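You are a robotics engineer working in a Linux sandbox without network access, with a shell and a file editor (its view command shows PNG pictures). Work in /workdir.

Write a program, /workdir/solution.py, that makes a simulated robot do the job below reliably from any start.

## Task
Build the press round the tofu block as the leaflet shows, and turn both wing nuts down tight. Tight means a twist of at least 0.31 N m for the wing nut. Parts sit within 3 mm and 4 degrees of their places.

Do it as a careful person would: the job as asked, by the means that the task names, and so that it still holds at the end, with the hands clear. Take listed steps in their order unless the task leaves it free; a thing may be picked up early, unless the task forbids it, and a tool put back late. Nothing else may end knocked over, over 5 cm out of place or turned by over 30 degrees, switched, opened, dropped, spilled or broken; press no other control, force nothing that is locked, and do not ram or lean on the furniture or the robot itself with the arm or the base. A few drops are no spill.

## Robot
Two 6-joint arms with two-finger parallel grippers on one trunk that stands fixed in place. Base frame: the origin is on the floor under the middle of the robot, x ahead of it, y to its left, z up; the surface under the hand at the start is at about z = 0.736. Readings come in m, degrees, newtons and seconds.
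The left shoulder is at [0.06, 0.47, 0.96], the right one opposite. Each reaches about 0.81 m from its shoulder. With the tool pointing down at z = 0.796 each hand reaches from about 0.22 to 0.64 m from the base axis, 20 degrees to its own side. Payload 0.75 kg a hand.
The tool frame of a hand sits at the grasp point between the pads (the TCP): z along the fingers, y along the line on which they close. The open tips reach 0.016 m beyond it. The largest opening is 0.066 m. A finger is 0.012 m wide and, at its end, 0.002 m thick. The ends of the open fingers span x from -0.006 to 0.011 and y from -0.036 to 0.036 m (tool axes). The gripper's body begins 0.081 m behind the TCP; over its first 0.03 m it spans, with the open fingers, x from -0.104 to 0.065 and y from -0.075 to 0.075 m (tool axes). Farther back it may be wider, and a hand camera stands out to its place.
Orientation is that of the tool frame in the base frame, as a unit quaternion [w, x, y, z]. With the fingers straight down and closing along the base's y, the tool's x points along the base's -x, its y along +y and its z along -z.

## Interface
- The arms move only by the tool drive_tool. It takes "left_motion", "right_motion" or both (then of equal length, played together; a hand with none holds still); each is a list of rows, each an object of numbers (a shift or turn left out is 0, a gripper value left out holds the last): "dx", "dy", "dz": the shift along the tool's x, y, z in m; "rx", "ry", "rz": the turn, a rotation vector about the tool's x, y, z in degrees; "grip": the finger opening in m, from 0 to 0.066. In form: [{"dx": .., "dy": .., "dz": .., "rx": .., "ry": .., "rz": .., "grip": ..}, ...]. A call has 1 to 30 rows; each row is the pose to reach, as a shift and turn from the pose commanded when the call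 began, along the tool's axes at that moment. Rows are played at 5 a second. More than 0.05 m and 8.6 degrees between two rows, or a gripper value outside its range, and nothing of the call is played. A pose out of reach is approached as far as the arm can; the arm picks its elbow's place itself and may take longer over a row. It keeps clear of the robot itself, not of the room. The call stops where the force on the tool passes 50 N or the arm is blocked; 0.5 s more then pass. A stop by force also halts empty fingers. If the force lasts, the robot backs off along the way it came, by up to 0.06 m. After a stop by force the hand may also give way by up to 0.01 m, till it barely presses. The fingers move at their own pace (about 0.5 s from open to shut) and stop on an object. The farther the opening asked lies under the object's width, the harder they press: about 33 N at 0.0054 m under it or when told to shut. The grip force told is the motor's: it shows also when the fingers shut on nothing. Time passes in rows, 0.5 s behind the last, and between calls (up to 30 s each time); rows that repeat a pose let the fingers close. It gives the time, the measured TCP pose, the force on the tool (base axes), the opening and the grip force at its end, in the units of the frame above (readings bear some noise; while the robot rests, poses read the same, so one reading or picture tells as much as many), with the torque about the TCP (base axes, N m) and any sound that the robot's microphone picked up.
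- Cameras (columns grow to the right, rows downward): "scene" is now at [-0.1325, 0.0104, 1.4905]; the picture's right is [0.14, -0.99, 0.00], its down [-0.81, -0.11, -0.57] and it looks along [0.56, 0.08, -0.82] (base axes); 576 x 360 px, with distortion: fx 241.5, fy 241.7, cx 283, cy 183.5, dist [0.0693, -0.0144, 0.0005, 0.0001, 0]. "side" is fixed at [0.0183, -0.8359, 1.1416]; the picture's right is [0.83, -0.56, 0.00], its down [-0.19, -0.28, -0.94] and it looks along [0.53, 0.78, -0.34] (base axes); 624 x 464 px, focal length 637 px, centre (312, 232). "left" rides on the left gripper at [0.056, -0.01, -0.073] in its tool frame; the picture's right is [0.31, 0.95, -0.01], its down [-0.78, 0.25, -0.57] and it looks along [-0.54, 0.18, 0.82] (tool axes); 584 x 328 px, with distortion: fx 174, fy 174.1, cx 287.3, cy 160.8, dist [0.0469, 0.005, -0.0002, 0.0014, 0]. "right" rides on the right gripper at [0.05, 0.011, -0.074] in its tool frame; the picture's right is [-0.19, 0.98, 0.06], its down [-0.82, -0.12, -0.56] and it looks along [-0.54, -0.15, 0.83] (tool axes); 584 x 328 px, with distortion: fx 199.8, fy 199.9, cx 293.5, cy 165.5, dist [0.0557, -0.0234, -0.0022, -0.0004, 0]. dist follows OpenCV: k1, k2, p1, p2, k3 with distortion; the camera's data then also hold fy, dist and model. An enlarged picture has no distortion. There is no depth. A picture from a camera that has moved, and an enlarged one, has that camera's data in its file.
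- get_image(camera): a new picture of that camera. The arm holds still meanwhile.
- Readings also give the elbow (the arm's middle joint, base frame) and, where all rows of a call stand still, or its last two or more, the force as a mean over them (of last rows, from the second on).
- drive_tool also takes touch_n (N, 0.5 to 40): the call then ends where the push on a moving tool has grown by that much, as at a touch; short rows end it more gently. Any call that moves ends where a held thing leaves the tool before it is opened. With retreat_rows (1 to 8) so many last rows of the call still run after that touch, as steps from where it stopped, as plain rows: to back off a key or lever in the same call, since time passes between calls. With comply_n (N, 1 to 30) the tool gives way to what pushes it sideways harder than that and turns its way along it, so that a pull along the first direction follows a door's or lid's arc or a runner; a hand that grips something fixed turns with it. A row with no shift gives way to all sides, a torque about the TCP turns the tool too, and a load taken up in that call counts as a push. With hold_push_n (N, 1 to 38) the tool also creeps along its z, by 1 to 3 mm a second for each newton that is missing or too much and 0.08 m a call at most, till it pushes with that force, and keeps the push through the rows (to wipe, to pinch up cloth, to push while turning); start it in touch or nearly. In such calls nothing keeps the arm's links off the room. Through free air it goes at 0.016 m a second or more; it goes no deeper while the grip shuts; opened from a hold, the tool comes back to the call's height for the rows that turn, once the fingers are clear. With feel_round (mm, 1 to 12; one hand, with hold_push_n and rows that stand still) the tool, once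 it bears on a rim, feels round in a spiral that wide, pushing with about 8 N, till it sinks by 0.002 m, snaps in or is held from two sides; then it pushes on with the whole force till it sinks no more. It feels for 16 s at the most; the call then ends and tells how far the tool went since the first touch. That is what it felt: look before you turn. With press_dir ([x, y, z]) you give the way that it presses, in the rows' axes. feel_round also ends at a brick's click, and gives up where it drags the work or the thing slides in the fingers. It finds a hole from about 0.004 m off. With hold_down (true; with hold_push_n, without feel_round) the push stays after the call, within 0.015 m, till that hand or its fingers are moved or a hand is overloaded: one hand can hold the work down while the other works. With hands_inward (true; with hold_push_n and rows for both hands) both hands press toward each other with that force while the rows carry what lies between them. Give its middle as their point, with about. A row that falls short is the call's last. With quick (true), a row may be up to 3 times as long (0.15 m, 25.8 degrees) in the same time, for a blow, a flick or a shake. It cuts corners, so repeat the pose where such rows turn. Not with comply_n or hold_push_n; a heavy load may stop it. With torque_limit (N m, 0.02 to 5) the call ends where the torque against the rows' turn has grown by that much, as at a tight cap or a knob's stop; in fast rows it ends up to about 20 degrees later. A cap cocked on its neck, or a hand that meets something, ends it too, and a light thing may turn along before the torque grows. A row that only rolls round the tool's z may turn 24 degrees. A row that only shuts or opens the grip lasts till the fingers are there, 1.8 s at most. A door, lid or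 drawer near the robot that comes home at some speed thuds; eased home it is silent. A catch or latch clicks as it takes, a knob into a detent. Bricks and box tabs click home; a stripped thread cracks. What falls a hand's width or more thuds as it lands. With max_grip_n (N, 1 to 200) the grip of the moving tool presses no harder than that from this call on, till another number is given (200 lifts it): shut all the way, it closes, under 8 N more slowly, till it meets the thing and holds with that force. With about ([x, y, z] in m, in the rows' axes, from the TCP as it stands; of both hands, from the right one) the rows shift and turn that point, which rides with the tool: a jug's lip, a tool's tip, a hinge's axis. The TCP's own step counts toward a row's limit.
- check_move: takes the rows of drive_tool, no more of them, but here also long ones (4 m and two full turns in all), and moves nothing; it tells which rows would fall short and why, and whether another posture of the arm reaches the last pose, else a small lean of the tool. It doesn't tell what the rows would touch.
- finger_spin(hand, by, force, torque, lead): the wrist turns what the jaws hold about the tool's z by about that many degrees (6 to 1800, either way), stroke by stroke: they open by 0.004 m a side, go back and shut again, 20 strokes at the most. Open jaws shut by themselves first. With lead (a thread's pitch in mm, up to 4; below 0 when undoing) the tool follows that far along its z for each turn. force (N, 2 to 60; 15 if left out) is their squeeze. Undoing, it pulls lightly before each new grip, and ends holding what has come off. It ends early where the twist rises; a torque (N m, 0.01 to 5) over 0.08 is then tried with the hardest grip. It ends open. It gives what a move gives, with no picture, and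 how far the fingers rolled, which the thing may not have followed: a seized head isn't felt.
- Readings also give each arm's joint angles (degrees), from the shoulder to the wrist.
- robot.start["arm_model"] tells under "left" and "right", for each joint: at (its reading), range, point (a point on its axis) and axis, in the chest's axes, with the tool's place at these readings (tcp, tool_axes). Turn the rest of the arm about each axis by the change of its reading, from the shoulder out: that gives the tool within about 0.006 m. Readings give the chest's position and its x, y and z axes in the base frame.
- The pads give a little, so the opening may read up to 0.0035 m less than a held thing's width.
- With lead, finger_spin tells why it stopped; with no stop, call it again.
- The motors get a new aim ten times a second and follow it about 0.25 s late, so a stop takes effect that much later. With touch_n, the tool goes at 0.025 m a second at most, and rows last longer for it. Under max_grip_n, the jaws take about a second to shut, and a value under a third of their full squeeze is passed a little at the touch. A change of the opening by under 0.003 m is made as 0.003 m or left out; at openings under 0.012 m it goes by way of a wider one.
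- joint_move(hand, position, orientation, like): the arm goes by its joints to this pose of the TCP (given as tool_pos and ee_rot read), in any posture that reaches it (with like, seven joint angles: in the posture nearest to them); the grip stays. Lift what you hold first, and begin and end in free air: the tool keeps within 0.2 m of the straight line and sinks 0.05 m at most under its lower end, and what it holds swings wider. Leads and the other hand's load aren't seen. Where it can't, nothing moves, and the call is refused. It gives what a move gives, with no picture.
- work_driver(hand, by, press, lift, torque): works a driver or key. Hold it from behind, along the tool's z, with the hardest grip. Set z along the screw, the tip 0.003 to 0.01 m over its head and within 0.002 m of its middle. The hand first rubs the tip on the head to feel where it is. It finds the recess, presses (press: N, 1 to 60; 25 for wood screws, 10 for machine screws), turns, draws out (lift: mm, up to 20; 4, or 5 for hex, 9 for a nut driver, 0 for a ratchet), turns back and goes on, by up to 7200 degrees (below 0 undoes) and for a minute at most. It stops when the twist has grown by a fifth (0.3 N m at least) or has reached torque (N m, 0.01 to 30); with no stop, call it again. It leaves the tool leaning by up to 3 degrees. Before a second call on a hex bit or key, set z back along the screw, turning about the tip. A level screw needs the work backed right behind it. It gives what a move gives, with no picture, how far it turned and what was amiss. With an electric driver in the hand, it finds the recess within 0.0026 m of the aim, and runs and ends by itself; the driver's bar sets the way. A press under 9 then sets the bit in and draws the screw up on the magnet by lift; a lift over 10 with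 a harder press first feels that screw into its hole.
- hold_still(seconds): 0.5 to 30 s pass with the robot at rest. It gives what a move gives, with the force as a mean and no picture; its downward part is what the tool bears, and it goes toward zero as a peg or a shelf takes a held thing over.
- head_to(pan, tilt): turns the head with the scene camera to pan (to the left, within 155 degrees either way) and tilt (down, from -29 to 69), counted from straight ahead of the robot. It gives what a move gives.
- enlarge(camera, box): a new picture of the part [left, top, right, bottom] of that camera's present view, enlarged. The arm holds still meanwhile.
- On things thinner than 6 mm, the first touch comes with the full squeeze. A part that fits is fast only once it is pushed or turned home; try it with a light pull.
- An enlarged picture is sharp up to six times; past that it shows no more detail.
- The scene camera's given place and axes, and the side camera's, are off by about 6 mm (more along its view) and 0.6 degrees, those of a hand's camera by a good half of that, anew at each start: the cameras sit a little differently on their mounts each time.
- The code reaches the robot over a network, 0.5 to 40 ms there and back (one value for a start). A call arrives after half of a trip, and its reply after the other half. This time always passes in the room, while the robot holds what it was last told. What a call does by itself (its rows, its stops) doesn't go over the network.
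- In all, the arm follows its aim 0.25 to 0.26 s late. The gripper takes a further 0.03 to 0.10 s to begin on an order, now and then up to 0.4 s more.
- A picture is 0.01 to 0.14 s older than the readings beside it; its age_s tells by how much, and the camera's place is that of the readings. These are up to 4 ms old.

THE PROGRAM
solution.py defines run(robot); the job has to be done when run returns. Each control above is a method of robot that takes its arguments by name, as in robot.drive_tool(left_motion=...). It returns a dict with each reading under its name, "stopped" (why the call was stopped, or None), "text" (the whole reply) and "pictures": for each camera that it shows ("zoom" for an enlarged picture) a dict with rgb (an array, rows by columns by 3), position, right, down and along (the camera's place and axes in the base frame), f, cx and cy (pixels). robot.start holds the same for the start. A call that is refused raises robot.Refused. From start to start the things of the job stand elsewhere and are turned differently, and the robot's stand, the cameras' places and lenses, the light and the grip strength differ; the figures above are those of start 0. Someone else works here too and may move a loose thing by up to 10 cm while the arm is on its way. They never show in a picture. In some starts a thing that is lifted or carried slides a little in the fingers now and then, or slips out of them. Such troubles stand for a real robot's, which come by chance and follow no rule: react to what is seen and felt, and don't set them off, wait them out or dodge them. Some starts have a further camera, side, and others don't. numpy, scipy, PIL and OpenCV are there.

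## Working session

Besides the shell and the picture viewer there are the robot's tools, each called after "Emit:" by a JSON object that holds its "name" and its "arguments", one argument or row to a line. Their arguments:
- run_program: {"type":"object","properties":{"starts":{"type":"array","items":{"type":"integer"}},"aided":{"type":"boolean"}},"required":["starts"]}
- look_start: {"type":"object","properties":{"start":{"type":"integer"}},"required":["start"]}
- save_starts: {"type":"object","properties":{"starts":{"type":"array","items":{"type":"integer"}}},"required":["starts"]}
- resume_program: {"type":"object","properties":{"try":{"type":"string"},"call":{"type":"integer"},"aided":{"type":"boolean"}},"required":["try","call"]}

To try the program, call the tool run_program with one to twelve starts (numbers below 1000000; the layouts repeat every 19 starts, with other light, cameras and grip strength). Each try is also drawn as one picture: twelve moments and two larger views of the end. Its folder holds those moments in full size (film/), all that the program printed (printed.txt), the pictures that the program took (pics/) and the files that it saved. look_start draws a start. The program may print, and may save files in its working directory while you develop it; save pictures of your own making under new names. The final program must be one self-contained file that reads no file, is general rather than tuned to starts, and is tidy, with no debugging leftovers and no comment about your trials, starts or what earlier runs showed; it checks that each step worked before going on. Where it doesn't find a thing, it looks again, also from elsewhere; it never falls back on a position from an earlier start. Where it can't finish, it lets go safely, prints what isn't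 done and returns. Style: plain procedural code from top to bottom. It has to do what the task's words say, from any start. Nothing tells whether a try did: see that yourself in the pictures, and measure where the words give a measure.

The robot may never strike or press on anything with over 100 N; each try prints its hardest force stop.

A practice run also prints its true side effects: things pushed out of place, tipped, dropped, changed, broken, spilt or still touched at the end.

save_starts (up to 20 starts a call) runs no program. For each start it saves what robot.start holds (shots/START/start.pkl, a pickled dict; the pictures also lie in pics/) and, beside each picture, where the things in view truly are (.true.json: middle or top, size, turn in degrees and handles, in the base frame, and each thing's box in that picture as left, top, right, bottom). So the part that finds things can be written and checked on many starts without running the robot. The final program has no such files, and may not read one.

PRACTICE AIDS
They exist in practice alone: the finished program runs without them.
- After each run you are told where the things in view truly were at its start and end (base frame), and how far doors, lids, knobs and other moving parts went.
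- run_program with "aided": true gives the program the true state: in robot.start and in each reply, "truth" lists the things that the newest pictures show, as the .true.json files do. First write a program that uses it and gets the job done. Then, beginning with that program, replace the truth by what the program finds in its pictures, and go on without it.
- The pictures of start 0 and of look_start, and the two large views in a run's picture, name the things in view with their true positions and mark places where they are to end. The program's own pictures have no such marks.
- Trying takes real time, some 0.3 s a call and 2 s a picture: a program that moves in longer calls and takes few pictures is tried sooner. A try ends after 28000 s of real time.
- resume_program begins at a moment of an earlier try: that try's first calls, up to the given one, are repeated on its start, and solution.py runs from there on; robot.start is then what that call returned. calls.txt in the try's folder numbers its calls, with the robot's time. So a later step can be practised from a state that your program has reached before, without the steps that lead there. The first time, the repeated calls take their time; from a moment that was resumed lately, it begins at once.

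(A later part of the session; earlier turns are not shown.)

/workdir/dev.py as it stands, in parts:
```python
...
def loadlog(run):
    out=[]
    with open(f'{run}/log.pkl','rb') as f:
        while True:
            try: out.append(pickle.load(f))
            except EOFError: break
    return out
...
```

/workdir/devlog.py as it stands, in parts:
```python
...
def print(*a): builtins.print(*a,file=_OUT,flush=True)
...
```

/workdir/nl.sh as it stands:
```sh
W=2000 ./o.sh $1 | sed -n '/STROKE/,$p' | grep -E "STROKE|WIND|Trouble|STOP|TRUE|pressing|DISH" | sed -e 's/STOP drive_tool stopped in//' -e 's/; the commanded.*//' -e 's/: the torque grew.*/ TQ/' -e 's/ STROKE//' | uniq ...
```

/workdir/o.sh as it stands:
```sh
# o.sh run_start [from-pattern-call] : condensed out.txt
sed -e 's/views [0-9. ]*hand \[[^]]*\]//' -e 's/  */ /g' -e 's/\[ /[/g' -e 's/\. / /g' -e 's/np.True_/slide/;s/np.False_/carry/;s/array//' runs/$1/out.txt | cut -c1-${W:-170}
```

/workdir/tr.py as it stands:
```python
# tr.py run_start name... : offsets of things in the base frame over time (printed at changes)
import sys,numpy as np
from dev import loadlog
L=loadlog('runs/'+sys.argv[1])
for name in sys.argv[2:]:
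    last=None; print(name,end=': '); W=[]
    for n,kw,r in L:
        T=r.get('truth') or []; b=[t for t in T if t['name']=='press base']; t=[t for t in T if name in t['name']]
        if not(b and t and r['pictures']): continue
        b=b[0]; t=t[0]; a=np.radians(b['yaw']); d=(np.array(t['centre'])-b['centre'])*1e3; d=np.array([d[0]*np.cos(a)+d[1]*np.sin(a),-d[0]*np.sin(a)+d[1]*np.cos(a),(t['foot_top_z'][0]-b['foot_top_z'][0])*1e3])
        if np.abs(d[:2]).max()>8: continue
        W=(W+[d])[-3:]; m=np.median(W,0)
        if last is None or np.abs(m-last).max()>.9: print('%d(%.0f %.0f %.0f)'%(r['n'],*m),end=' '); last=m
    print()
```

```bash
cd /workdir && cat src/a_geometry.py | head -110; grep -n "^def \|^[A-Z]" src/b_shapes.py src/c_vision.py src/e_kinematics.py | cut -c1-170
```

```text
"""Builds the tofu press round the tofu block and tightens both wing nuts.

The parts are found by fitting their shapes to the edges in the pictures. The same fit tells where a hand truly is
and how a part sits in its fingers, so every part is aimed by sight and checked once it has been let go.
"""
import itertools

import cv2
import numpy as np
from scipy.ndimage import gaussian_filter1d
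from scipy.spatial import ConvexHull
from scipy.spatial.transform import Rotation

MM = 0.001
DEG = np.pi / 180
X, Y, Z = np.eye(3)


class Failed(Exception):
    """A step did not work."""


# ---------------------------------------------------------------- geometry

def unit(v):
    return v / (np.linalg.norm(v, axis=-1, keepdims=True) + 1e-12)


def length(v):
    return float(np.linalg.norm(v))


def wrap(angle, period=2 * np.pi):
    return (angle + period / 2) % period - period / 2


def ramp(value, low, high):
    return np.clip((value - low) / (high - low), 0, 1)


def interpolate(wanted, marks, rows):
    return np.stack([np.interp(wanted, marks, column) for column in np.transpose(rows)], 1)


def shift(by):
    pose = np.eye(4)
    pose[:3, 3] = by
    return pose


def turn(vector, about=(0, 0, 0)):
    pose = np.eye(4)
    pose[:3, :3] = cv2.Rodrigues(np.array(vector, float))[0]
    pose[:3, 3] = about - pose[:3, :3] @ about
    return pose


def turn_vector(pose):
    return Rotation.from_matrix(pose[:3, :3]).as_rotvec()


def inverse(pose):
    result = np.eye(4)
    result[:3, :3] = pose[:3, :3].T
    result[:3, 3] = -pose[:3, 3] @ pose[:3, :3]
    return result


def carry_points(pose, points):
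    return np.asarray(points) @ pose[:3, :3].T + pose[:3, 3]


def twist(vector, about):
    """The motion that turns by vector[3:] about a point and shifts by vector[:3]."""
    return shift(vector[:3]) @ turn(vector[3:], about)


def difference(pose, goal):
    """The shift and turn that take pose to goal."""
    return np.r_[goal[:3, 3] - pose[:3, 3], turn_vector(goal @ inverse(pose))]


def turned_like(seat, pose):
    """The seat, turned end for end if the pose is."""
    return seat @ turn(Z * np.pi * (pose[:3, 0] @ seat[:3, 0] < 0))


def offset_from(pose, seat):
    return difference(turned_like(seat, pose), pose)


def between(pose, goal, share):
    return twist(difference(pose, goal) * share, pose[:3, 3]) @ pose


def yaw_of(pose):
    return np.arctan2(pose[1, 0], pose[0, 0])


def level_pose(place, yaw):
    return shift(place) @ turn(Z * yaw)


src/b_shapes.py:6:PLAIN, WOOD, WHITE, GREEN, BLUE, BLACK, ANY = range(7)
src/b_shapes.py:7:DECK, BED, ROD_X, ROD_TOP = 22, 26, 103, 138
src/b_shapes.py:8:SIDE_Y, END_X, BOARD, NOTCH_WIDTH, NOTCH_DEPTH = 35, 67, 12, 13.5, 10.3
src/b_shapes.py:9:TOFU, PLATE, BAR, COLLAR, HUB = 40, 34, 18, 10, 10
src/b_shapes.py:10:WING_SPAN, WING, DISH_FLOOR, TIP = 42, 3.7, 4, 16
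src/b_shapes.py:13:def new_shape():
src/b_shapes.py:17:def add_line(shape, a, b, face1, face2, radius, paint, trust=1.0):
src/b_shapes.py:28:def add_solid(shape, corners, paint, radius=0.0):
src/b_shapes.py:34:def box_corners(low, high):
src/b_shapes.py:38:def add_outline(shape, outline, width, radius, paint, trust=1.0):
src/b_shapes.py:51:def add_block(shape, long, wide, foot, top, radius, paint, trust=1.0):
src/b_shapes.py:57:def ring_ways(count):
src/b_shapes.py:62:def add_circle(shape, middle, size, face, sense, radius, paint, trust=1.0):
src/b_shapes.py:70:def add_round(shape, x, size, foot, top, paint, trust=1.0):
src/b_shapes.py:78:def distinct_ways(ways):
src/b_shapes.py:82:def finished(shape, size):
src/b_shapes.py:108:def box_shape(low, high):
src/b_shapes.py:114:def board_shape(notch_at, high, below, above):
src/b_shapes.py:129:def dish_shape():
src/b_shapes.py:141:def tofu_shape(wide):
src/b_shapes.py:147:def part_shapes(size):
src/b_shapes.py:179:def gripper_shape(opening, lens):
src/b_shapes.py:208:def gaps(shape, poses, bodies, far=0.03):
src/b_shapes.py:229:def lowest(shape, poses):
src/c_vision.py:3:def camera_pose(picture):
src/c_vision.py:10:def project(view, points):
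src/c_vision.py:16:def pixel_rays(view, pixels):
src/c_vision.py:21:def on_level(view, pixels, height):
src/c_vision.py:27:def table_grey(picture, table):
src/c_vision.py:39:def make_view(picture, grey, pose):
src/c_vision.py:69:def in_picture(view, pixels, depth):
src/c_vision.py:76:def read_at(image, pixels):
src/c_vision.py:84:def first_hits(eye, points, bodies):
src/c_vision.py:110:def visible_samples(view, bodies, others, spacing):
src/c_vision.py:149:def edge_candidates(view, samples, reach):
src/c_vision.py:173:def freedom(members, about, spread, axes=np.eye(3)):
src/c_vision.py:183:def sliding(body, far, angle):
src/c_vision.py:187:def among(thing, things):
src/c_vision.py:191:def sample_rates(view, bodies, samples, freedoms):
src/c_vision.py:205:def match_edges(rates, places, quality, weight, amount, starts, blurs):
src/c_vision.py:222:def fit(views, bodies, freedoms, others=(), rounds=3, guess=True):
src/e_kinematics.py:4:UPPER_ARM, UPPER_ARM_LEAN, FOREARM, HAND = 0.30585, 11.22 * DEG, 0.3, 0.2
src/e_kinematics.py:5:JOINT_AXES = np.array([Z, Y, Y, Z, Y, Z])
src/e_kinematics.py:6:LOWEST = np.array([-150, -60, 26, -100, 14, -168]) * DEG
src/e_kinematics.py:7:HIGHEST = np.array([150, 69, 150, 100, 120, 168]) * DEG
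src/e_kinematics.py:8:TABLE = 0.736
src/e_kinematics.py:9:MIDDLE = np.array([0.45, 0, TABLE])
src/e_kinematics.py:12:def solve_joints(arm, poses):
src/e_kinematics.py:26:def arm_frames(arm, joints):
src/e_kinematics.py:35:def within_limits(joints):
src/e_kinematics.py:43:WHOLE, STRETCH, TOOL, OFFSETS, WOBBLE, LOCAL = slice(6), 6, slice(7, 10), slice(10, 16), slice(16, 20), slice(20, 26)
src/e_kinematics.py:44:ERROR_SPREAD = np.r_[[10 * MM] * 3, [0.6 * DEG] * 3, 0.015, [0.8 * MM] * 3, np.r_[0.7, 0.4, 0.3, 2.2, 2.4, 1.8] * DEG,
src/e_kinematics.py:48:def joint_offsets(error, joints):
src/e_kinematics.py:54:def stretched(poses, factor):
src/e_kinematics.py:60:def true_pose(arm, joints, change=0):
src/e_kinematics.py:67:def hand_pose(arm):
src/e_kinematics.py:71:def joints_for(arm, poses):
src/e_kinematics.py:79:def error_effects(arm, joints):
src/e_kinematics.py:84:def learn_error(arm, joints, pose, doubt):
src/e_kinematics.py:94:def forget_error(arm, which, factor=1.0):
```

```bash
cd /workdir && ls runs/027_start20 | grep -v "^look\|^cell" ; ls runs/027_start20/pics | tail -30 | tr '\n' ' '; cat m.py; ls runs/*.png | tail -3; PYTHONPATH=$PYTHONPATH:/workdir python tr.py 027_start20 tofu dish | head -30
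```

```text
calls.txt
film
film.png
log.pkl
out.txt
pics
printed.txt
solution.py
122_zoom.json 122_zoom.png 124_zoom.json 124_zoom.png 125_zoom.json 125_zoom.png 126_zoom.json 126_zoom.png 127_zoom.json 127_zoom.png 128_zoom.json 128_zoom.png 129_zoom.json 129_zoom.png 130_zoom.json 130_zoom.png 131_zoom.json 131_zoom.png 132_zoom.json 132_zoom.png 133_zoom.json 133_zoom.png 134_zoom.json 134_zoom.png 135_zoom.json 135_zoom.png 136_scene.json 136_scene.png 137_scene.json 137_scene.png # m.py run cols scale names...
import sys,glob,cv2,numpy as np
run=glob.glob('/workdir/runs/%03d_*'%int(sys.argv[1]) if sys.argv[1].isdigit() else '/workdir/runs/'+sys.argv[1])[0]; cols=int(sys.argv[2]); W=int(sys.argv[3])
fs=[f for n in sys.argv[4:] for f in sorted(glob.glob(run+'/'+n))]; ims=[cv2.imread(f) for f in fs]
ims=[cv2.resize(i,(W,W*i.shape[0]//i.shape[1]),interpolation=cv2.INTER_AREA if i.shape[1]>W else cv2.INTER_CUBIC) for i in ims]; h=max(i.shape[0] for i in ims)
M=np.zeros((h*((len(ims)+cols-1)//cols),W*cols,3),np.uint8)
for k,i in enumerate(ims):
    cv2.putText(i,fs[k].split('/')[-1][:-4],(3,12),0,.4,(0,255,255)); M[(k//cols)*h:(k//cols)*h+i.shape[0],(k%cols)*W:(k%cols+1)*W]=i
cv2.imwrite('/tmp/m.png',M)
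tofu: 
dish: ls: cannot access 'runs/*.png': No such file or directory
```

```bash
cd /workdir && ls runs/027_start20/pics | grep png | sed -n '1,200p' | tr '\n' ' ' | cut -c1-1500; python m.py 027_start20 2 640 'look079_0.jpg' 'look079_1.jpg' 'pics/094_zoom.png' 'pics/136_scene.png'
```

```text
000_left.png 000_right.png 000_scene.png 000_side.png 006_scene.png 007_zoom.png 008_zoom.png 009_zoom.png 012_left.png 014_left.png 017_left.png 019_left.png 022_left.png 026_right.png 028_right.png 031_right.png 033_right.png 036_right.png 038_zoom.png 040_scene.png 043_left.png 044_zoom.png 050_right.png 051_zoom.png 063_right.png 064_zoom.png 065_scene.png 069_zoom.png 073_right.png 074_zoom.png 090_zoom.png 091_zoom.png 092_zoom.png 093_zoom.png 094_zoom.png 098_right.png 099_zoom.png 114_zoom.png 115_zoom.png 116_zoom.png 117_zoom.png 118_zoom.png 119_zoom.png 120_zoom.png 121_zoom.png 122_zoom.png 124_zoom.png 125_zoom.png 126_zoom.png 127_zoom.png 128_zoom.png 129_zoom.png 130_zoom.png 131_zoom.png 132_zoom.png 133_zoom.png 134_zoom.png 135_zoom.png 136_scene.png 137_scene.png 
```

View /tmp/m.png

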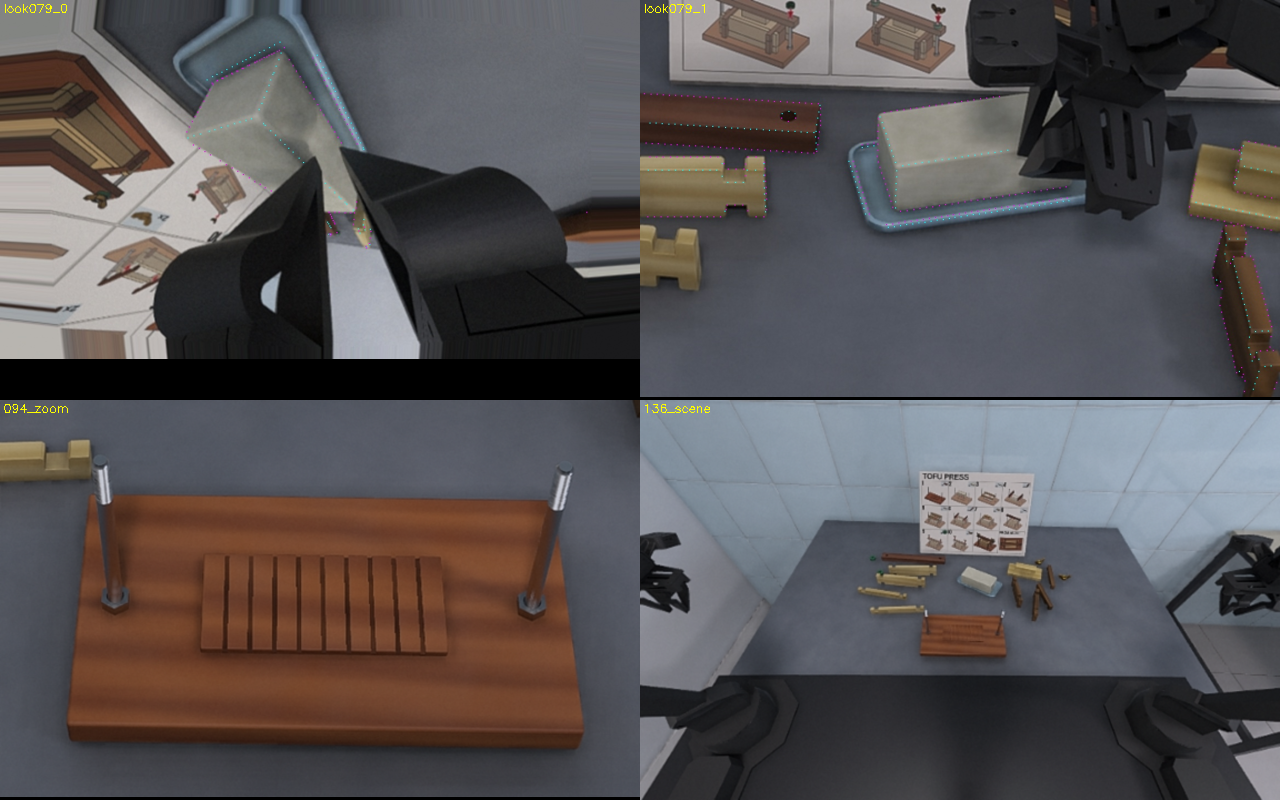

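```bash
cd /workdir && for s in 19 24 25; do echo "== $s"; sh nl.sh 027_start$s | cut -c1-420 | head -22; done
```

```text
== 19
 t933 6.07 5.56 | t951 5.23 5.56 | t978 4.48 5.39 | t1001 4.31 4.81 | t1016 4.30 4.13 | t1035 3.57 3.52 | t1054 3.01 2.88 | t1071 2.36 2.23 | t1096 1.80 1.52 | t1109 1.15 0.90 | t1136 0.51 0.26 | t1162 -0.11 -0.36 | [712]  row 23 (left hand) TQ
 WIND right fr 0.07 op 42.1 0.7:0.06 1.3:0.04 2.9:0.07 3.3:0.02 4.5:0.05 5.5:0.07 False False
 WIND left fr 0.05 op 41.9 1.0:-0.02 1.8:0.07 2.0:0.29 2.4:0.37 2.8:0.43 3.6:0.34 3.8:0.30 4.3:0.31 4.8:0.32 5.4:0.29 True False
 [732]  row 27 (right hand) TQ
WIND right 0.07 42.1 .. 1.1:0.34 1.6:0.33 2.0:0.39 2.8:0.39 2.9:0.43 3.6:0.41 3.9:0.41 4.7:0.40 5.2:0.41 True False
 TRUE yaw -98.0 t 2.0 p 1.0 b 1.4 c 0.9 c 0.9 n 1.2 n 0.8
 pressing [0.3 -0.6 -0.5 -0.4 0 -0.1] [-3.2, 3.3, 10.4]
WIND right 0.07 24.4 .. 27.9:-0.01 28.5:0.06 30.0:0.03 30.8:0.02 31.4:0.04 33.1:-0.01 33.8:-0.04 34.6:0.05 35.6:0.03 False False
 TRUE yaw -98.0 t 1.0 p 2.2 b 2.2 c 1.8 c 1.0 n 0.8 n 0.9
 t1344 0.87 0.19 | [857]  row 3 (right hand) TQ
 WIND right fr 0.07 op 42.1 -0.0:0.23 0.4:0.26 0.6:0.35 0.7:0.36 1.5:0.39 1.9:0.44 True True
 TRUE yaw -99.0 t 1.4 p 2.2 b 1.4 c 0.7 c 0.7 n 0.4 n 0.6
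 pressing [0.3 1.1 0 -0.3 -0.1 0.2] [-1.1, -0.1, 6.4]
WIND left 0.04 23.4 .. 8.6:-0.03 9.6:0.05 10.8:-0.02 11.8:0.01 12.7:0.04 13.8:0.03 14.6:0.27 14.7:0.38 15.0:0.47 True True
 TRUE yaw -99.0 t 2.0 p 1.4 b 1.4 c 1.3 c 1.0 n 0.4 n 0.4
DISH 0.859687982323698 at [-73 -12 6.] tilt -0 lean -34 w3 o29 [0 -0 0 0 0 0.]
 TRUE yaw -99.0 t 2.0 p 1.4 b 1.4 c 1.3 c 1.0 n 0.4 n 0.4
== 24
 t994 7.28 7.13 | t1012 6.56 6.82 | t1037 5.91 6.08 | t1052 5.21 5.38 | t1069 4.59 4.68 | t1088 3.97 4.04 | t1107 3.27 3.39 | t1123 2.72 2.83 | t1141 2.04 2.05 | t1156 1.22 1.43 | t1167 0.60 0.81 | t1192 -0.02 0.19 | t1219 -0.64 -0.43 | t1246 -1.28 -1.07 | [746]  row 19 (right hand) TQ
 WIND right fr 0.06 op 41.5 -0.1:0.20 0.2:0.38 0.4:0.36 0.8:0.37 1.6:0.42 2.0:0.46 True True
 WIND left fr 0.07 op 41.5 0.1:0.31 0.5:0.47 True True
 TRUE yaw -93.0 t 2.1 p !(3.0 0.2 0.3 0) b 1.4 c 1.6 c 0.9 n 0.7 n 0.7
DISH 0.7035137054792657 at [-72 0 6.] tilt -0 lean -34 w3 o29 [0 0 0 0 0 0.]
 TRUE yaw -93.0 t 2.1 p !(3.0 0.2 0.3 0) b 1.4 c 0.9 n 0.7 n 0.7
 TRUE yaw -93.0 t 2.1 p !(3.0 0.2 0.3 0) b 1.4 c 1.6 c 0.9 n 0.7 n 0.7
== 25
 t874 8.21 7.48 | t889 7.52 7.48 | t907 6.80 7.20 | t922 6.63 6.55 | t937 5.98 5.84 | t952 5.45 5.17 | t974 4.88 4.50 | t992 4.29 4.55 | t1007 3.67 3.94 | t1022 2.78 3.30 | t1037 2.78 2.77 | t1056 2.04 2.17 | t1074 1.49 1.56 | t1087 0.86 0.88 | t1112 0.22 0.24 | t1138 -0.40 -0.38 | [733]  row 8 (right hand) TQ
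 WIND right fr 0.04 op 40.7 0.4:0.09 1.1:0.30 1.5:0.29 2.0:0.33 2.4:0.35 2.9:0.38 3.0:0.36 4.0:0.42 4.2:0.34 4.9:0.44 5.1:0.33 True False
 WIND left fr 0.04 op 40.7 0.5:0.09 1.7:0.01 2.5:0.07 3.9:0.01 4.7:0.05 5.3:0.04 6.4:0.03 False False
 [755]  row 24 (left hand) TQ
 WIND left fr 0.04 op 40.7 0.2:0.37 0.8:0.42 0.9:0.40 1.4:0.42 1.9:0.45 True True
 TRUE yaw -91.0 t 2.2 p 2.3 b 2.1 c 1.4 c 1.0 n 1.6 n 1.0
 pressing [0.7 -0.3 0.3 0 0.2 0.2] [-1.5, 2.1, 8.8]
WIND right 0.05 21.1 .. 6.6:0.05 7.5:0.02 8.7:0.02 9.4:0.01 10.8:-0.01 11.6:-0.02 12.4:0.06 13.5:0.06 12.8:0.90 True True
 TRUE yaw -92.0 t 2.2 p !(-3.1 1.9 0.4 0) b 1.5 c 1.6 c 1.1 n 0.9 n 1.1
DISH 0.8291898555999074 at [-69 0 6.] tilt -0 lean -34 w3 o19 [-0 -0 0 0 0 -0.]
 TRUE yaw -92.0 t 2.2 p !(-3.1 1.9 0.4 0) b 1.5 c 1.6 c 1.1 n 0.9 n 1.1
```

```bash
cd /workdir && W=150 ./o.sh 027_start27 | grep -v "centre\|sink" | tac | sed -n '1,/PLAN collar/p' | tac | sed -n '/PLAN nut/,$p' | head -64 | tail -44
```

```text
 start 5.313732747485145
 [421] look nut m 0.96/194 moved [0 -0.1 -0.9 0 0 0.6]
 NUT h 5.61 right base [356.4 -29 ] 88.2
 TRUE yaw -92.0 t 1.0 p 1.0 b 1.4 c 0.5 c 1.0 n !(0.2 0.6 6.2 0)
 checkpoint 423
PLAN nut 4.8 right at [0 2 7.] tilt -0 lean -34 w42 o66 (carry, ([-430.9, 602.6, 0 , 0 , 0 , 30 ]))
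 [429] look nut m 0.85/275 moved [0.4 -0.5 0 0 0 -0.7]
 [429] look nut m 0.85/275 moved [0.4 -0.5 0 0 0 -0.8]
 pick miss [0.3 0.2 -1.1 0.3 0 0 ] opening 41.0 of 41.94436301314748
 [439] look nut m 0.78/280 moved [-0.4 0.9 0.7 1.2 -3 0.2]
 [439] look nut m 0.81/281 moved [-1.1 1.1 0.9 1.7 -4.6 -0.2]
 opened 65.9
 review
PLAN nut 0.0 left at [-0 -3 9.] tilt 0 lean 0 w42 o66 
 [456] look nut m 0.97/234 moved [-0.2 0.1 0 0 0 -0.3]
 pick miss [0.1 -0 -1.2 -0.5 -0.2 0.1] opening 41.0 of 41.94436301314748
 [466] look nut m 0.95/235 moved [-0 0.2 0.3 0.4 0.6 -0.1]
 aim (103, 0, 128, 0) -1.2774272989587105
 [471] look nut m 0.95/210 moved [-0.1 -1.3 1.9 1.9 0.2 -0.3]
 [476] look nut m 0.93/202 moved [0.2 -0.5 0.8 0.1 -0.2 -0.1]
 start 10.448033310333171
 start 10.079851038616749
 start 9.956520436418481
 start 10.26648348736292
 start 8.651581210623482
 [502] look nut m 0.89/192 moved [-0.1 0.5 -1.8 2.2 -0.6 0 ]
 [508] look nut m 0.86/192 moved [0.1 0.5 -0.8 0.1 -0.3 0.1]
 [508] look nut m 0.95/193 moved [0.1 0.1 -0.3 -0.4 -0.8 -0.2]
 start 9.379594377012967
 start 7.314927660019621
 start 4.876210395679759
 start 4.149259090035162
 start 2.980601554011142
 [531] look nut m 0.93/272 moved [1.1 -0.2 -1 0 0 0.4]
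 NUT h 5.53 left base [360.8 -27.5] 95.3
 TRUE yaw -77.0 t !(0.9 3.9 0.0 1) p !(1.6 2.7 0.1 2) b 1.4 c 0.3 c 1.4 n !(-0.7 0.3 6.2 -0) n !(0.7 -0.3 6.2 0)
 checkpoint 533
 [539] look nut m 0.19/208 moved [-0 -0.2 0.5 0 0 8.2]
 [539] look nut m 0.23/158 moved [-0.5 1.9 -9.2 0 0 9.6]
 [542] look nut m 0.12/212 moved [0 -0.1 -0.3 0 0 -8.4]
 [542] look nut m 0.34/164 moved [-2.5 -0.2 -8.7 0 0 -17 ]
 [545] look nut m 0.16/219 moved [-0 -0 0.1 0 0 7.3]
 [545] look nut m 0.52/175 moved [1.7 -3.5 2.3 0 0 15.9]
 [548] look nut m 0.10/227 moved [0 -0.1 1 0 0 4.7]
```

```bash
cd /workdir && cat dev.py | head -30; cat > /tmp/a.py <<'E'
from dev import *
import numpy as np
np.set_printoptions(suppress=True,precision=1,linewidth=200)
L=loadlog('runs/027_start27')
for name,kw,r in L:
    if 508<=r['n']<=535:
        tb=[t for t in r.get('truth',[]) if t['name']=='press base']
        s=''
        if 'left_tool_pos' in r: s='%s F%s w%.0f J%s'%(np.array(r['left_tool_pos'])*1e3,np.array(r['left_contact_force']),r['left_width']*1e3,np.array(r['left_joint angles'])[[0,1,3,4,5,6]])
        print(r['n'],name[:6],len(kw.get('left_motion',[])),s,tb and tb[0]['yaw'])
E
PYTHONPATH=$PYTHONPATH:/workdir python /tmp/a.py | head -40; python m.py 027_start27 2 640 'look508_1.jpg' 'look508_2.jpg' 'look531_1.jpg' 'look531_2.jpg'
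```

```text
import pickle, numpy as np, json, glob, os
from PIL import Image
def loadlog(run):
    out=[]
    with open(f'{run}/log.pkl','rb') as f:
        while True:
            try: out.append(pickle.load(f))
            except EOFError: break
    return out
def loadpic(path):
    p=json.load(open(path.replace('.png','.json')))
    p={k:(np.array(v) if isinstance(v,list) else v) for k,v in p.items()}
    p['rgb']=np.array(Image.open(path).convert('RGB')); return p
import cv2
def loadsrc(*names):
    G={}
    exec(compile(''.join(open(f).read() for f in sorted(glob.glob('/workdir/src/*.py')) if not names or os.path.basename(f)[0] in names),'SRC','exec'),G)
    return G
NAME={'press base':'base','tofu block':'tofu','narrow side board':'narrow side','wide side board':'wide side','narrow end board':'narrow end','wide end board':'wide end','pressing plate':'plate','cross bar':'bar','press collar':'collar','wing nut':'nut'}
def overlay(G,view,bodies,others=(),up=2,crop=None):
    im=cv2.resize(view['rgb'],None,fx=up,fy=up,interpolation=cv2.INTER_CUBIC)
    s=G['visible_samples'](view,list(bodies),list(others)+view.get('hiding',[]),4)
    for p,c in zip(s['pixel'],s['crease']):
        q=((p+0.5)*up-0.5).round().astype(int)
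        im[max(q[1],0):q[1]+1+(up>1),max(q[0],0):q[0]+1+(up>1)]=(0,255,255) if c else (255,0,255)
    return im
def montage(ims,cols,path):
    h=max(i.shape[0] for i in ims); w=max(i.shape[1] for i in ims)
    M=np.zeros((h*((len(ims)+cols-1)//cols),w*cols,3),np.uint8)
    for k,i in enumerate(ims): M[(k//cols)*h:(k//cols)*h+i.shape[0],(k%cols)*w:(k%cols)*w+i.shape[1]]=i
508 enlarg 0  -77.0
509 drive_ 7 [344.1  78.4 899.1] F[-0.7  0.2  2. ] w41 J[ 53.1  28.1  81.    2.6  69.1 151.2] -77.0
510 drive_ 3 [343.8  78.6 898.8] F[-0.5  0.8  0.5] w41 J[ 53.1  28.1  81.    2.6  69.2 151.5] -77.0
511 drive_ 3 [344.4  77.5 898.9] F[ 1.5 -1.  -0.9] w41 J[ 53.1  28.1  81.    2.6  68.8 151.5] -77.0
512 drive_ 5 [344.8  78.  897.7] F[-0.7  0.6  0.7] w41 J[ 53.1  28.3  81.    2.5  68.8 151.8] -77.0
513 drive_ 5 [344.4  78.  894.5] F[-2.1  3.6 -0.4] w41 J[ 53.   28.7  81.    2.6  68.8 151.2] -77.0
514 drive_ 5 [344.6  77.8 893.7] F[-1.4  2.4  2.4] w41 J[ 53.   28.8  81.    2.7  68.7 151.3] -77.0
515 drive_ 5 [344.7  77.8 893.7] F[-0.7  2.5  5.3] w41 J[ 53.   28.8  81.    2.7  68.7 151.4] -77.0
516 drive_ 12 [344.8  77.7 893.6] F[-0.9  3.2  5.1] w41 J[ 52.9  29.   80.6   2.9  69.1 151.4] -77.0
517 drive_ 10 [344.9  77.5 893.5] F[-2.2  3.   6.5] w41 J[53.  29.  80.6  2.8 69.  72.3] -77.0
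518 drive_ 7 [346.1  74.7 893.9] F[-5.9  9.8  2.1] w41 J[53.  33.  73.7  2.7 77.  72.8] -77.0
519 drive_ 6 [346.2  75.5 892. ] F[-5.9 10.3  2.2] w41 J[53.  33.3 73.5  2.6 77.4 72.9] -77.0
520 drive_ 6 [346.3  75.6 891.9] F[-6.1  8.8  5.4] w41 J[53.  33.4 73.4  2.6 77.5 72.6] -77.0
521 drive_ 3 [346.3  75.6 891.9] F[-5.8  8.2  6. ] w41 J[53.  33.4 73.4  2.6 77.5 72.6] -77.0
522 drive_ 11 [347.   75.  890.9] F[-3.7  3.4  4.9] w41 J[53.2 33.8 73.   2.  77.7 -7.4] -77.0
523 drive_ 7 [344.   74.  889.9] F[0.1 3.4 2.9] w41 J[55.4 33.9 73.  -2.7 77.9 -3.6] -77.0
524 drive_ 3 [344.   74.  889.9] F[-0.8  4.7  2.6] w41 J[55.4 33.9 73.  -2.7 77.9 -3.6] -77.0
525 drive_ 11 [344.6  73.  889.2] F[-2.7  6.1  3.3] w41 J[ 55.6  34.   73.   -3.2  77.5 -84.6] -77.0
526 drive_ 3 [344.6  73.1 889.1] F[-1.4  4.3  3.2] w41 J[ 55.6  34.   73.   -3.2  77.5 -84.6] -77.0
527 drive_ 11 [345.   75.2 888.1] F[-1.6  3.4  0.9] w41 J[  55.6   34.1   73.    -3.6   77.9 -164.5] -77.0
528 drive_ 4 [343.6  74.8 886.4] F[-1.9  3.9 -0.1] w66 J[  55.7   34.3   73.    -3.2   78.  -165. ] -77.0
529 get_im 0  -77.0
530 enlarg 0  -77.0
531 enlarg 0  -77.0
532 drive_ 9 [344.3  75.7 923.3] F[ 0.1 -0.1 -2.2] w66 J[  55.5   32.1   69.6   -3.1   83.4 -165.3] -77.0
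533 get_im 0  -77.0
534 drive_ 30 [ 267.9  619.5 1017.7] F[4.1 2.  1.1] w66 J[-35.6 -18.8 117.6  -0.2  81.4 -38.3] -77.0
535 drive_ 3 [ 261.8  620.5 1017.2] F[1.6 2.6 1.8] w66 J[-36.7 -19.7 118.4   0.   81.3 -36.7] -77.0
```

```bash
cd /workdir && sed -i 's/508<=r/476<=r/; s/<=535/<=507/' /tmp/a.py; PYTHONPATH=$PYTHONPATH:/workdir python /tmp/a.py | head -40; python m.py 027_start27 2 640 'look476_2.jpg' 'look502_2.jpg' 'look502_0.jpg' 'look531_2.jpg'
```

```text
476 enlarg 0  -92.0
477 drive_ 6 [352.1  76.4 897.3] F[ 0.1 -1.1  2.2] w41 J[ 53.2  30.1  77.9   0.7  71.2 145.8] -92.0
478 drive_ 5 [352.   76.6 894.7] F[ 0.7 -1.3  1.3] w41 J[ 53.2  30.2  78.2   0.6  70.7 145.8] -92.0
479 drive_ 5 [352.   76.7 893.9] F[-3.8  3.4  2. ] w41 J[ 53.2  30.3  78.2   0.6  70.8 145.8] -92.0
480 drive_ 5 [352.3  76.2 892.9] F[-2.   2.2  4.3] w41 J[ 53.2  30.4  78.2   0.6  70.5 145.8] -92.0
481 drive_ 6 [352.4  76.2 892.9] F[-2.6  2.   4.5] w41 J[ 53.2  30.4  78.2   0.6  70.5 145.8] -92.0
482 drive_ 12 [352.5  76.1 892.9] F[ 0.1 -0.8  7.1] w41 J[ 53.2  30.5  78.    0.7  70.7 145.8] -92.0
483 drive_ 10 [353.3  75.3 892.3] F[-1.4  0.7  5.3] w41 J[53.2 30.7 77.9  0.6 70.6 67.8] -92.0
484 drive_ 6 [354.2  73.9 892.7] F[-6.1  6.1  3. ] w41 J[53.2 33.1 73.6  0.6 75.5 68. ] -92.0
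485 drive_ 6 [354.2  73.9 892.7] F[-4.   4.3  5.8] w41 J[53.2 33.2 73.5  0.6 75.7 68. ] -92.0
486 drive_ 12 [354.4  73.9 892.8] F[-4.5  4.8  6. ] w41 J[53.1 33.4 73.1  0.8 76.1 67.9] -92.0
487 drive_ 10 [353.5  72.9 892.5] F[-1.9  0.6  4. ] w41 J[ 53.2  33.4  73.1   0.7  75.9 -11.1] -92.0
488 drive_ 6 [352.7  72.2 892.8] F[-1.3  2.7  4.9] w41 J[54.5 33.4 73.1 -2.1 76.  -8.9] -92.0
489 drive_ 6 [352.7  72.1 892.8] F[-2.1  3.6  5. ] w41 J[54.5 33.4 73.1 -2.1 76.  -9.3] -92.0
490 drive_ 12 [352.6  72.1 892.8] F[-3.   5.   5.9] w41 J[54.5 33.5 72.9 -2.2 76.3 -9.4] -92.0
491 drive_ 10 [351.8  72.5 892.6] F[ 1.6 -0.7 10.5] w41 J[ 54.5  33.5  73.1  -2.1  76.2 -87.1] -92.0
492 drive_ 6 [350.4  73.  893.1] F[ 3.9 -5.1 -0.3] w41 J[ 55.2  31.6  76.2  -3.7  72.7 -85.7] -92.0
493 drive_ 6 [350.6  72.8 893.1] F[-0.5  3.1  6.5] w41 J[ 55.3  31.6  76.2  -3.8  72.7 -86.1] -92.0
494 drive_ 12 [350.6  72.8 893. ] F[0.3 0.4 9.2] w41 J[ 55.3  31.7  76.1  -3.8  72.8 -86.3] -92.0
495 drive_ 10 [351.2  73.9 891.7] F[0.9 1.4 4.7] w41 J[  55.1   31.8   76.2   -3.7   72.8 -165.1] -92.0
496 drive_ 6 [352.   74.6 891.1] F[ 4.4 -8.4  0.3] w41 J[  54.3   30.    79.4   -2.1   68.7 -167. ] -92.0
497 drive_ 6 [352.   74.6 891.2] F[ 0.7 -3.1  5.8] w41 J[  54.3   30.    79.4   -2.1   68.7 -166.7] -92.0
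498 drive_ 7 [349.6  77.3 894.2] F[ -0.6  -1.5 -10.2] w41 J[  54.3   30.    78.7   -2.    70.7 -167. ] -92.0
499 drive_ 20 [352.6  75.8 905.7] F[ 1.8 -2.2 -2.9] w41 J[ 53.9  29.   78.1  -1.3  71.  145.7] -77.0
500 get_im 0  -77.0
501 enlarg 0  -77.0
502 enlarg 0  -77.0
503 drive_ 7 [353.4  79.5 910.2] F[ 3.7 -5.8 -1.2] w41 J[ 52.2  27.6  79.6   2.3  69.9 145.2] -77.0
504 drive_ 6 [348.4  79.5 903.5] F[-0.8  1.1  0.6] w41 J[ 52.6  28.2  79.9   2.4  70.2 145.6] -77.0
505 drive_ 5 [350.9  79.3 907.3] F[ 3.1 -3.1 -1.8] w41 J[ 52.4  27.8  79.9   2.4  69.8 145.4] -77.0
506 get_im 0  -77.0
507 enlarg 0  -77.0
```

View /tmp/m.png

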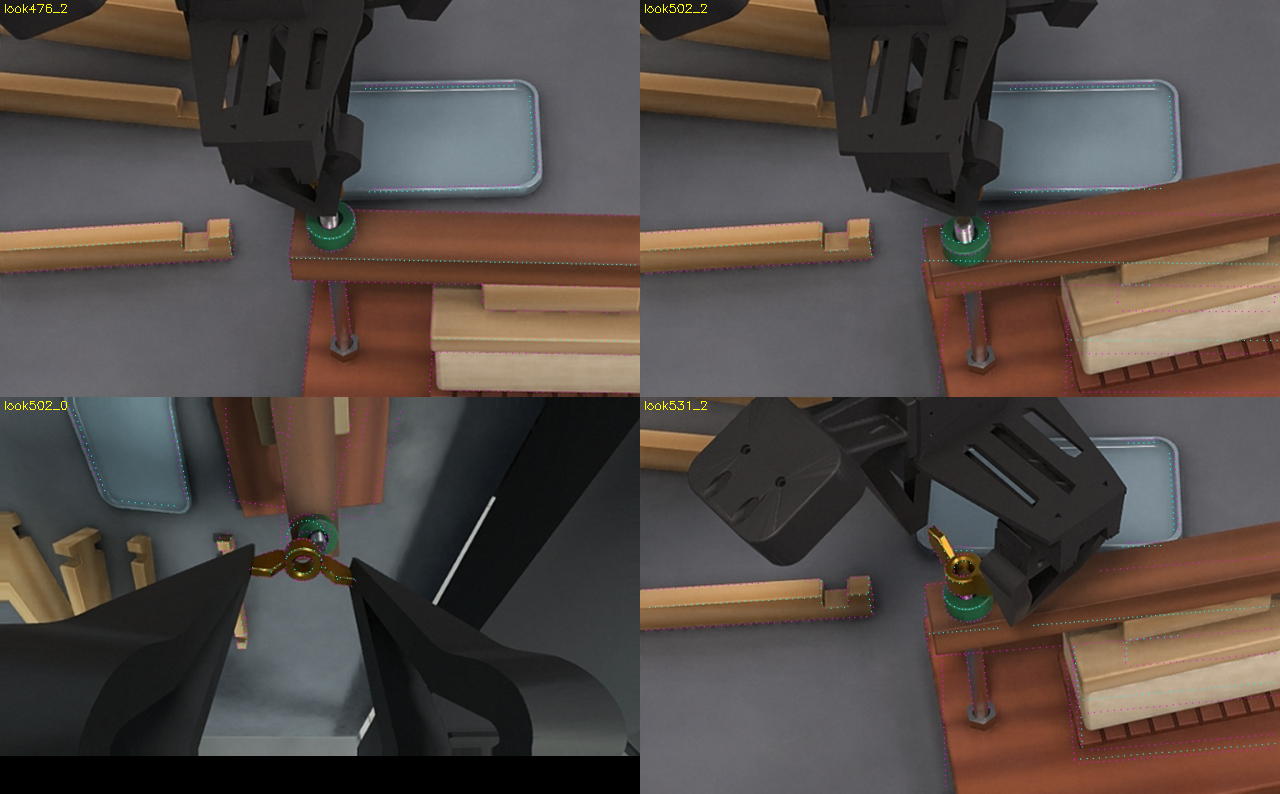

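```bash
cd /workdir && for d in runs/02[4-7]_*; do echo -n "${d#runs/} "; awk '/   start /{printf "%.1f ",$2; n++; if(n%5==0) printf "| "} /NUT h/{ if(p) printf "(%s) ",$3; p=0} /   start /{p=1}' $d/out.txt; echo; done | grep "|"; tail -5 runs/027_start27/printed.txt | cut -c1-300; sed -n '147,206p' src/b_shapes.py
```

```text
024_start5 8.1 7.7 7.3 7.0 (7.02) 9.9 | 7.5 5.9 4.7 (6.97) 
024_start7 11.1 9.3 8.4 8.2 (7.98) 11.9 | 10.6 9.4 7.5 (8.69) 
024_start8 6.8 6.4 5.9 5.3 (5.71) 7.3 | 5.8 4.9 4.7 (5.56) 
025_start19 7.0 6.5 6.0 5.4 (5.83) 10.0 | 8.1 7.0 6.0 (5.53) 
025_start21 6.8 6.5 6.1 5.5 (5.49) 7.0 | 5.9 4.8 4.8 (5.22) 
025_start23 7.9 7.5 7.1 6.5 (6.51) 9.5 | 8.2 6.6 4.4 (6.53) 
025_start24 10.2 9.8 9.4 9.0 (6.79) 9.1 | 7.8 7.4 5.6 (6.97) 
026_start19 6.8 5.7 5.2 4.6 4.0 | (5.45) 7.1 5.7 4.5 4.1 2.8 | (5.28) 
026_start21 6.7 6.5 6.1 5.8 5.5 | (4.68) 7.3 6.9 6.2 4.9 3.5 | (5.19) 
026_start22 9.5 8.9 8.5 7.8 7.3 | (7.96) 10.3 9.1 8.0 6.8 5.6 | (8.22) 
026_start24 9.2 8.3 8.0 7.2 6.7 | (7.29) 8.9 7.7 6.5 5.3 4.4 | (6.82) 
026_start25 9.3 8.6 7.5 6.5 5.0 | (6.32) 12.7 11.0 9.9 9.0 7.5 | (7.58) 
027_start19 7.8 6.4 5.0 4.3 3.8 | (5.24) 9.9 8.4 7.4 6.1 4.8 | (5.44) 
027_start21 6.6 6.6 6.4 6.0 5.7 | (4.67) 7.6 6.9 6.4 5.7 5.0 | (5.31) 
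027_start22 9.9 9.3 8.8 8.2 7.7 | (8.06) 11.0 9.6 8.3 7.5 6.4 | (8.27) 
027_start23 8.1 6.7 5.6 4.4 4.1 | (6.54) 
027_start24 9.7 8.3 8.0 7.5 7.0 | (6.81) 10.4 7.8 5.7 4.9 4.4 | (7.11) 
027_start25 8.8 8.4 7.8 7.3 6.6 | (7.25) 10.8 9.6 8.8 7.6 7.0 | (7.39) 
027_start27 6.8 6.5 6.0 5.5 5.3 | (5.61) 10.4 10.1 10.0 10.3 8.7 | 9.4 7.3 4.9 4.1 3.0 | (5.53) 
   TRUE yaw -77.0 t !(0.9 3.9 0.0 1) p !(1.6 2.7 0.1 2) b 1.4 c 0.3 c 1.4 n !(-0.7 0.3 6.2 -0) n !(0.7 -0.3 6.2 0)
built 6 next build_in real 1126 troubles 7
def part_shapes(size):
    shapes = {kind: new_shape() for kind in ("base", "plate", "bar", "collar", "nut", "tofu guard", "bar guard")}
    shapes["tofu"] = tofu_shape(50)
    shapes["narrow side"] = board_shape(END_X, 20, False, True)
    shapes["wide end"] = board_shape(SIDE_Y, 40, True, True)
    shapes["wide side"] = board_shape(END_X, 40, True, True)
    shapes["narrow end"] = board_shape(SIDE_Y, 20, True, False)
    add_block(shapes["base"], 244, 136, 4, DECK, 2.0, WOOD)
    add_block(shapes["base"], 120, 57, DECK, BED, 0.3, WOOD, 0.5)
    add_block(shapes["plate"], 119, 55, 0, 12, 1.5, WOOD)
    add_block(shapes["plate"], 72, 24, 12, PLATE, 1.5, WOOD)
    add_block(shapes["bar"], 244, 28, 0, BAR, 0.8, WOOD)
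    add_solid(shapes["tofu guard"], box_corners((-57, -24, 0), (57, 24, TOFU + 2)), ANY)
    add_solid(shapes["bar guard"], box_corners((-122, -14, -BED - TOFU - PLATE), (122, 14, 0)), ANY)
    for side in (-1, 1):
        x = side * ROD_X
        add_round(shapes["base"], x, 3.8, DECK + 6, ROD_TOP, ANY)
        add_circle(shapes["base"], (x, 0, ROD_TOP), 3.8, Z, 1, 1.0, ANY, 0.5)
        add_solid(shapes["base"], [X * x + way * 7.5 + Z * z for way in ring_ways(6) for z in (DECK, DECK + 6)], ANY)
        add_circle(shapes["bar"], (x, 0, BAR), 4.8, Z, -1, 0.0, WOOD, 0.5)
        wing = [(7.6, 1.4), (11.5, 1.4), (20.9, 10.6), (20.9, 19.6), (13, 19.8), (7.6, 11)]
        wing = [(side * along, z) for along, z in wing][::side]
        add_outline(shapes["nut"], wing, WING, 0.3, WOOD)
        add_solid(shapes["nut"], [(along, y, z) for along, z in wing for y in (-WING / 2, WING / 2)], WOOD)
    for kind, paint, radius, hole, high in (("collar", GREEN, 10.8, 4.7, COLLAR), ("nut", WOOD, 8.25, 4.2, HUB)):
        add_round(shapes[kind], 0, radius, 0, high, paint)
        add_circle(shapes[kind], Z * high, radius, Z, 1, 0.7, paint)
        add_circle(shapes[kind], Z * 0, radius, -Z, 1, 0.7, paint)
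        add_circle(shapes[kind], Z * high, hole, Z, -1, 0.0, paint, 0.4)
    return {kind: finished(shape, size) for kind, shape in shapes.items()}


def gripper_shape(opening, lens):
    """The gripper in its tool frame; lens is the place of its camera. Only the fingers' ends have lines."""
    shape = new_shape()
    sections = ((-2.3, 7.7, 0, 1.6, TIP), (-14.4, 14.2, 3.4, 16.6, -17), (-28, 28, 5, 27, -40), (-27, 27, 6, 27, -50),
                (-20, 20, 6, 27, -72))
    for side in (-1, 1):
        levels = np.array([[(x, side * (opening / MM / 2 + y), z) for x, y in ((x0, y0), (x1, y0), (x1, y1), (x0, y1))]
                           for x0, x1, y0, y1, z in sections])
        tip, upper = levels[:2]
        faces = unit(np.cross(np.roll(tip, -1, 0) - tip, upper - tip))
        faces *= np.sign(((tip - levels[:2].mean((0, 1))) * faces).sum(1))[:, None]
        for i in range(4):
            add_line(shape, tip[i], upper[i], faces[i - 1], faces[i], 0.1, BLACK)
            add_line(shape, tip[i - 1], tip[i], faces[i - 1], Z, 0.1, BLACK)
        add_solid(shape, np.concatenate(levels[:2]), BLACK)
        add_solid(shape, np.concatenate(levels[1:]), BLACK)
    rail = box_corners((-20, -75, -101), (20, 75, -74))
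    flange = box_corners((-21, -75, -101), (21, 75, -96)) + box_corners((-37, -20, -101), (37, 20, -96))
    motor = box_corners((-42, -16, -190), (20, 16, -101))
    bracket = [(x, y, z) for y in (-22, 22)
               for x, z in ((-42, -135), (-42, -116), (-104, -92), (-118, -116), (-76, -140))]
    camera = box_corners(lens / MM - (10, 15, 24), lens / MM + (20, 15, 6))
    for corners in (rail, flange, motor, bracket, camera):
        add_solid(shape, corners, BLACK)
    shape = finished(shape, MM)
    shape["edges"] = distinct_ways(np.r_[shape["along"], [Z]])
    return shape
```

```bash
cd /workdir && for d in runs/027_*; do echo -n "${d#runs/} "; grep "TRUE.* n " $d/out.txt | sed -n 2p | sed 's/.* b / b /'; done; cat tz.py | head -30; python - <<'E'
import pickle,glob
for d in sorted(glob.glob('/workdir/runs/027_*')):
    c=pickle.load(open(sorted(glob.glob(d+'/cell*.pkl'))[0],'rb')); print(d[-7:],round(c['size']*1e3,3),end='; ')
E
```

```text
027_start19  b 1.7 c 2.2 c 0.4 n !(0.9 -1.0 6.1 0) n !(0.1 0.0 6.1 -0)
027_start20 027_start21  b 1.4 c 0.9 c 0.6 n !(-0.0 0.3 4.9 0) n !(0.1 0.7 4.9 -0)
027_start22  b 1.6 c 1.3 c 1.6 n !(0.3 -1.3 7.5 0) n !(-0.2 0.3 7.5 -0)
027_start23  b 1.6 c 1.3 c 1.3 n !(0.6 0.1 7.2 0)
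027_start24  b 0.9 c 1.4 c 0.7 n !(-0.1 -0.2 7.6 0) n !(-0.9 0.2 7.6 -0)
027_start25  b 1.5 c 1.2 c 0.8 n !(-0.6 -0.2 7.8 -0) n !(-0.4 0.2 7.8 0)
027_start27  b 1.4 c 0.3 c 1.4 n !(-0.7 0.3 6.2 -0) n !(0.7 -0.3 6.2 0)
# tz.py run... : true heights over time from first STROKE
import sys,numpy as np
from dev import loadlog
for run in sys.argv[1:]:
    L=loadlog('runs/'+run); last=None; print(run)
    for n,kw,r in L:
        tt=r['time']=r.get('time') or globals().get('tt',0); T=r.get('truth') or []; g=lambda s:[t for t in T if s in t['name']]
        if not(r['pictures'] and g('base') and g('tofu') and g('plate') and g('bar') and len(g('nut'))==2): continue
        b=g('base')[0]; z0=b['foot_top_z'][0]; a=np.radians(b['yaw'])
        if min(t['foot_top_z'][0] for t in g('nut'))<z0+.1 or max(t['foot_top_z'][0] for t in g('nut'))>z0+b['size'][0]*.56: continue
        def o(t):
            d=(np.array(t['centre'])-b['centre'])*1e3; return round(d[0]*np.cos(a)+d[1]*np.sin(a)),round(-d[0]*np.sin(a)+d[1]*np.cos(a))
        z=lambda t:tuple(round((v-z0)*1e3) for v in t['foot_top_z'])
        N=sorted(g('nut'),key=lambda t:-t['centre'][1])
        key=(z(g('tofu')[0]),z(g('plate')[0]),z(g('bar')[0]),z(N[0])[0],z(N[1])[0])
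        if key!=last or r['time']-tl>60: print(' ',r['n'],'t%.0f'%r['time'],*key,'tofu',o(g('tofu')[0]),'plate',o(g('plate')[0]),'yaw',b['yaw'],[int((t['yaw']-b['yaw'])%360) for t in N]); last=key; tl=r['time']
start19 1.031; start20 1.078; start21 0.962; start22 1.028; start23 1.053; start24 1.011; start25 0.994; start27 0.999; 
```

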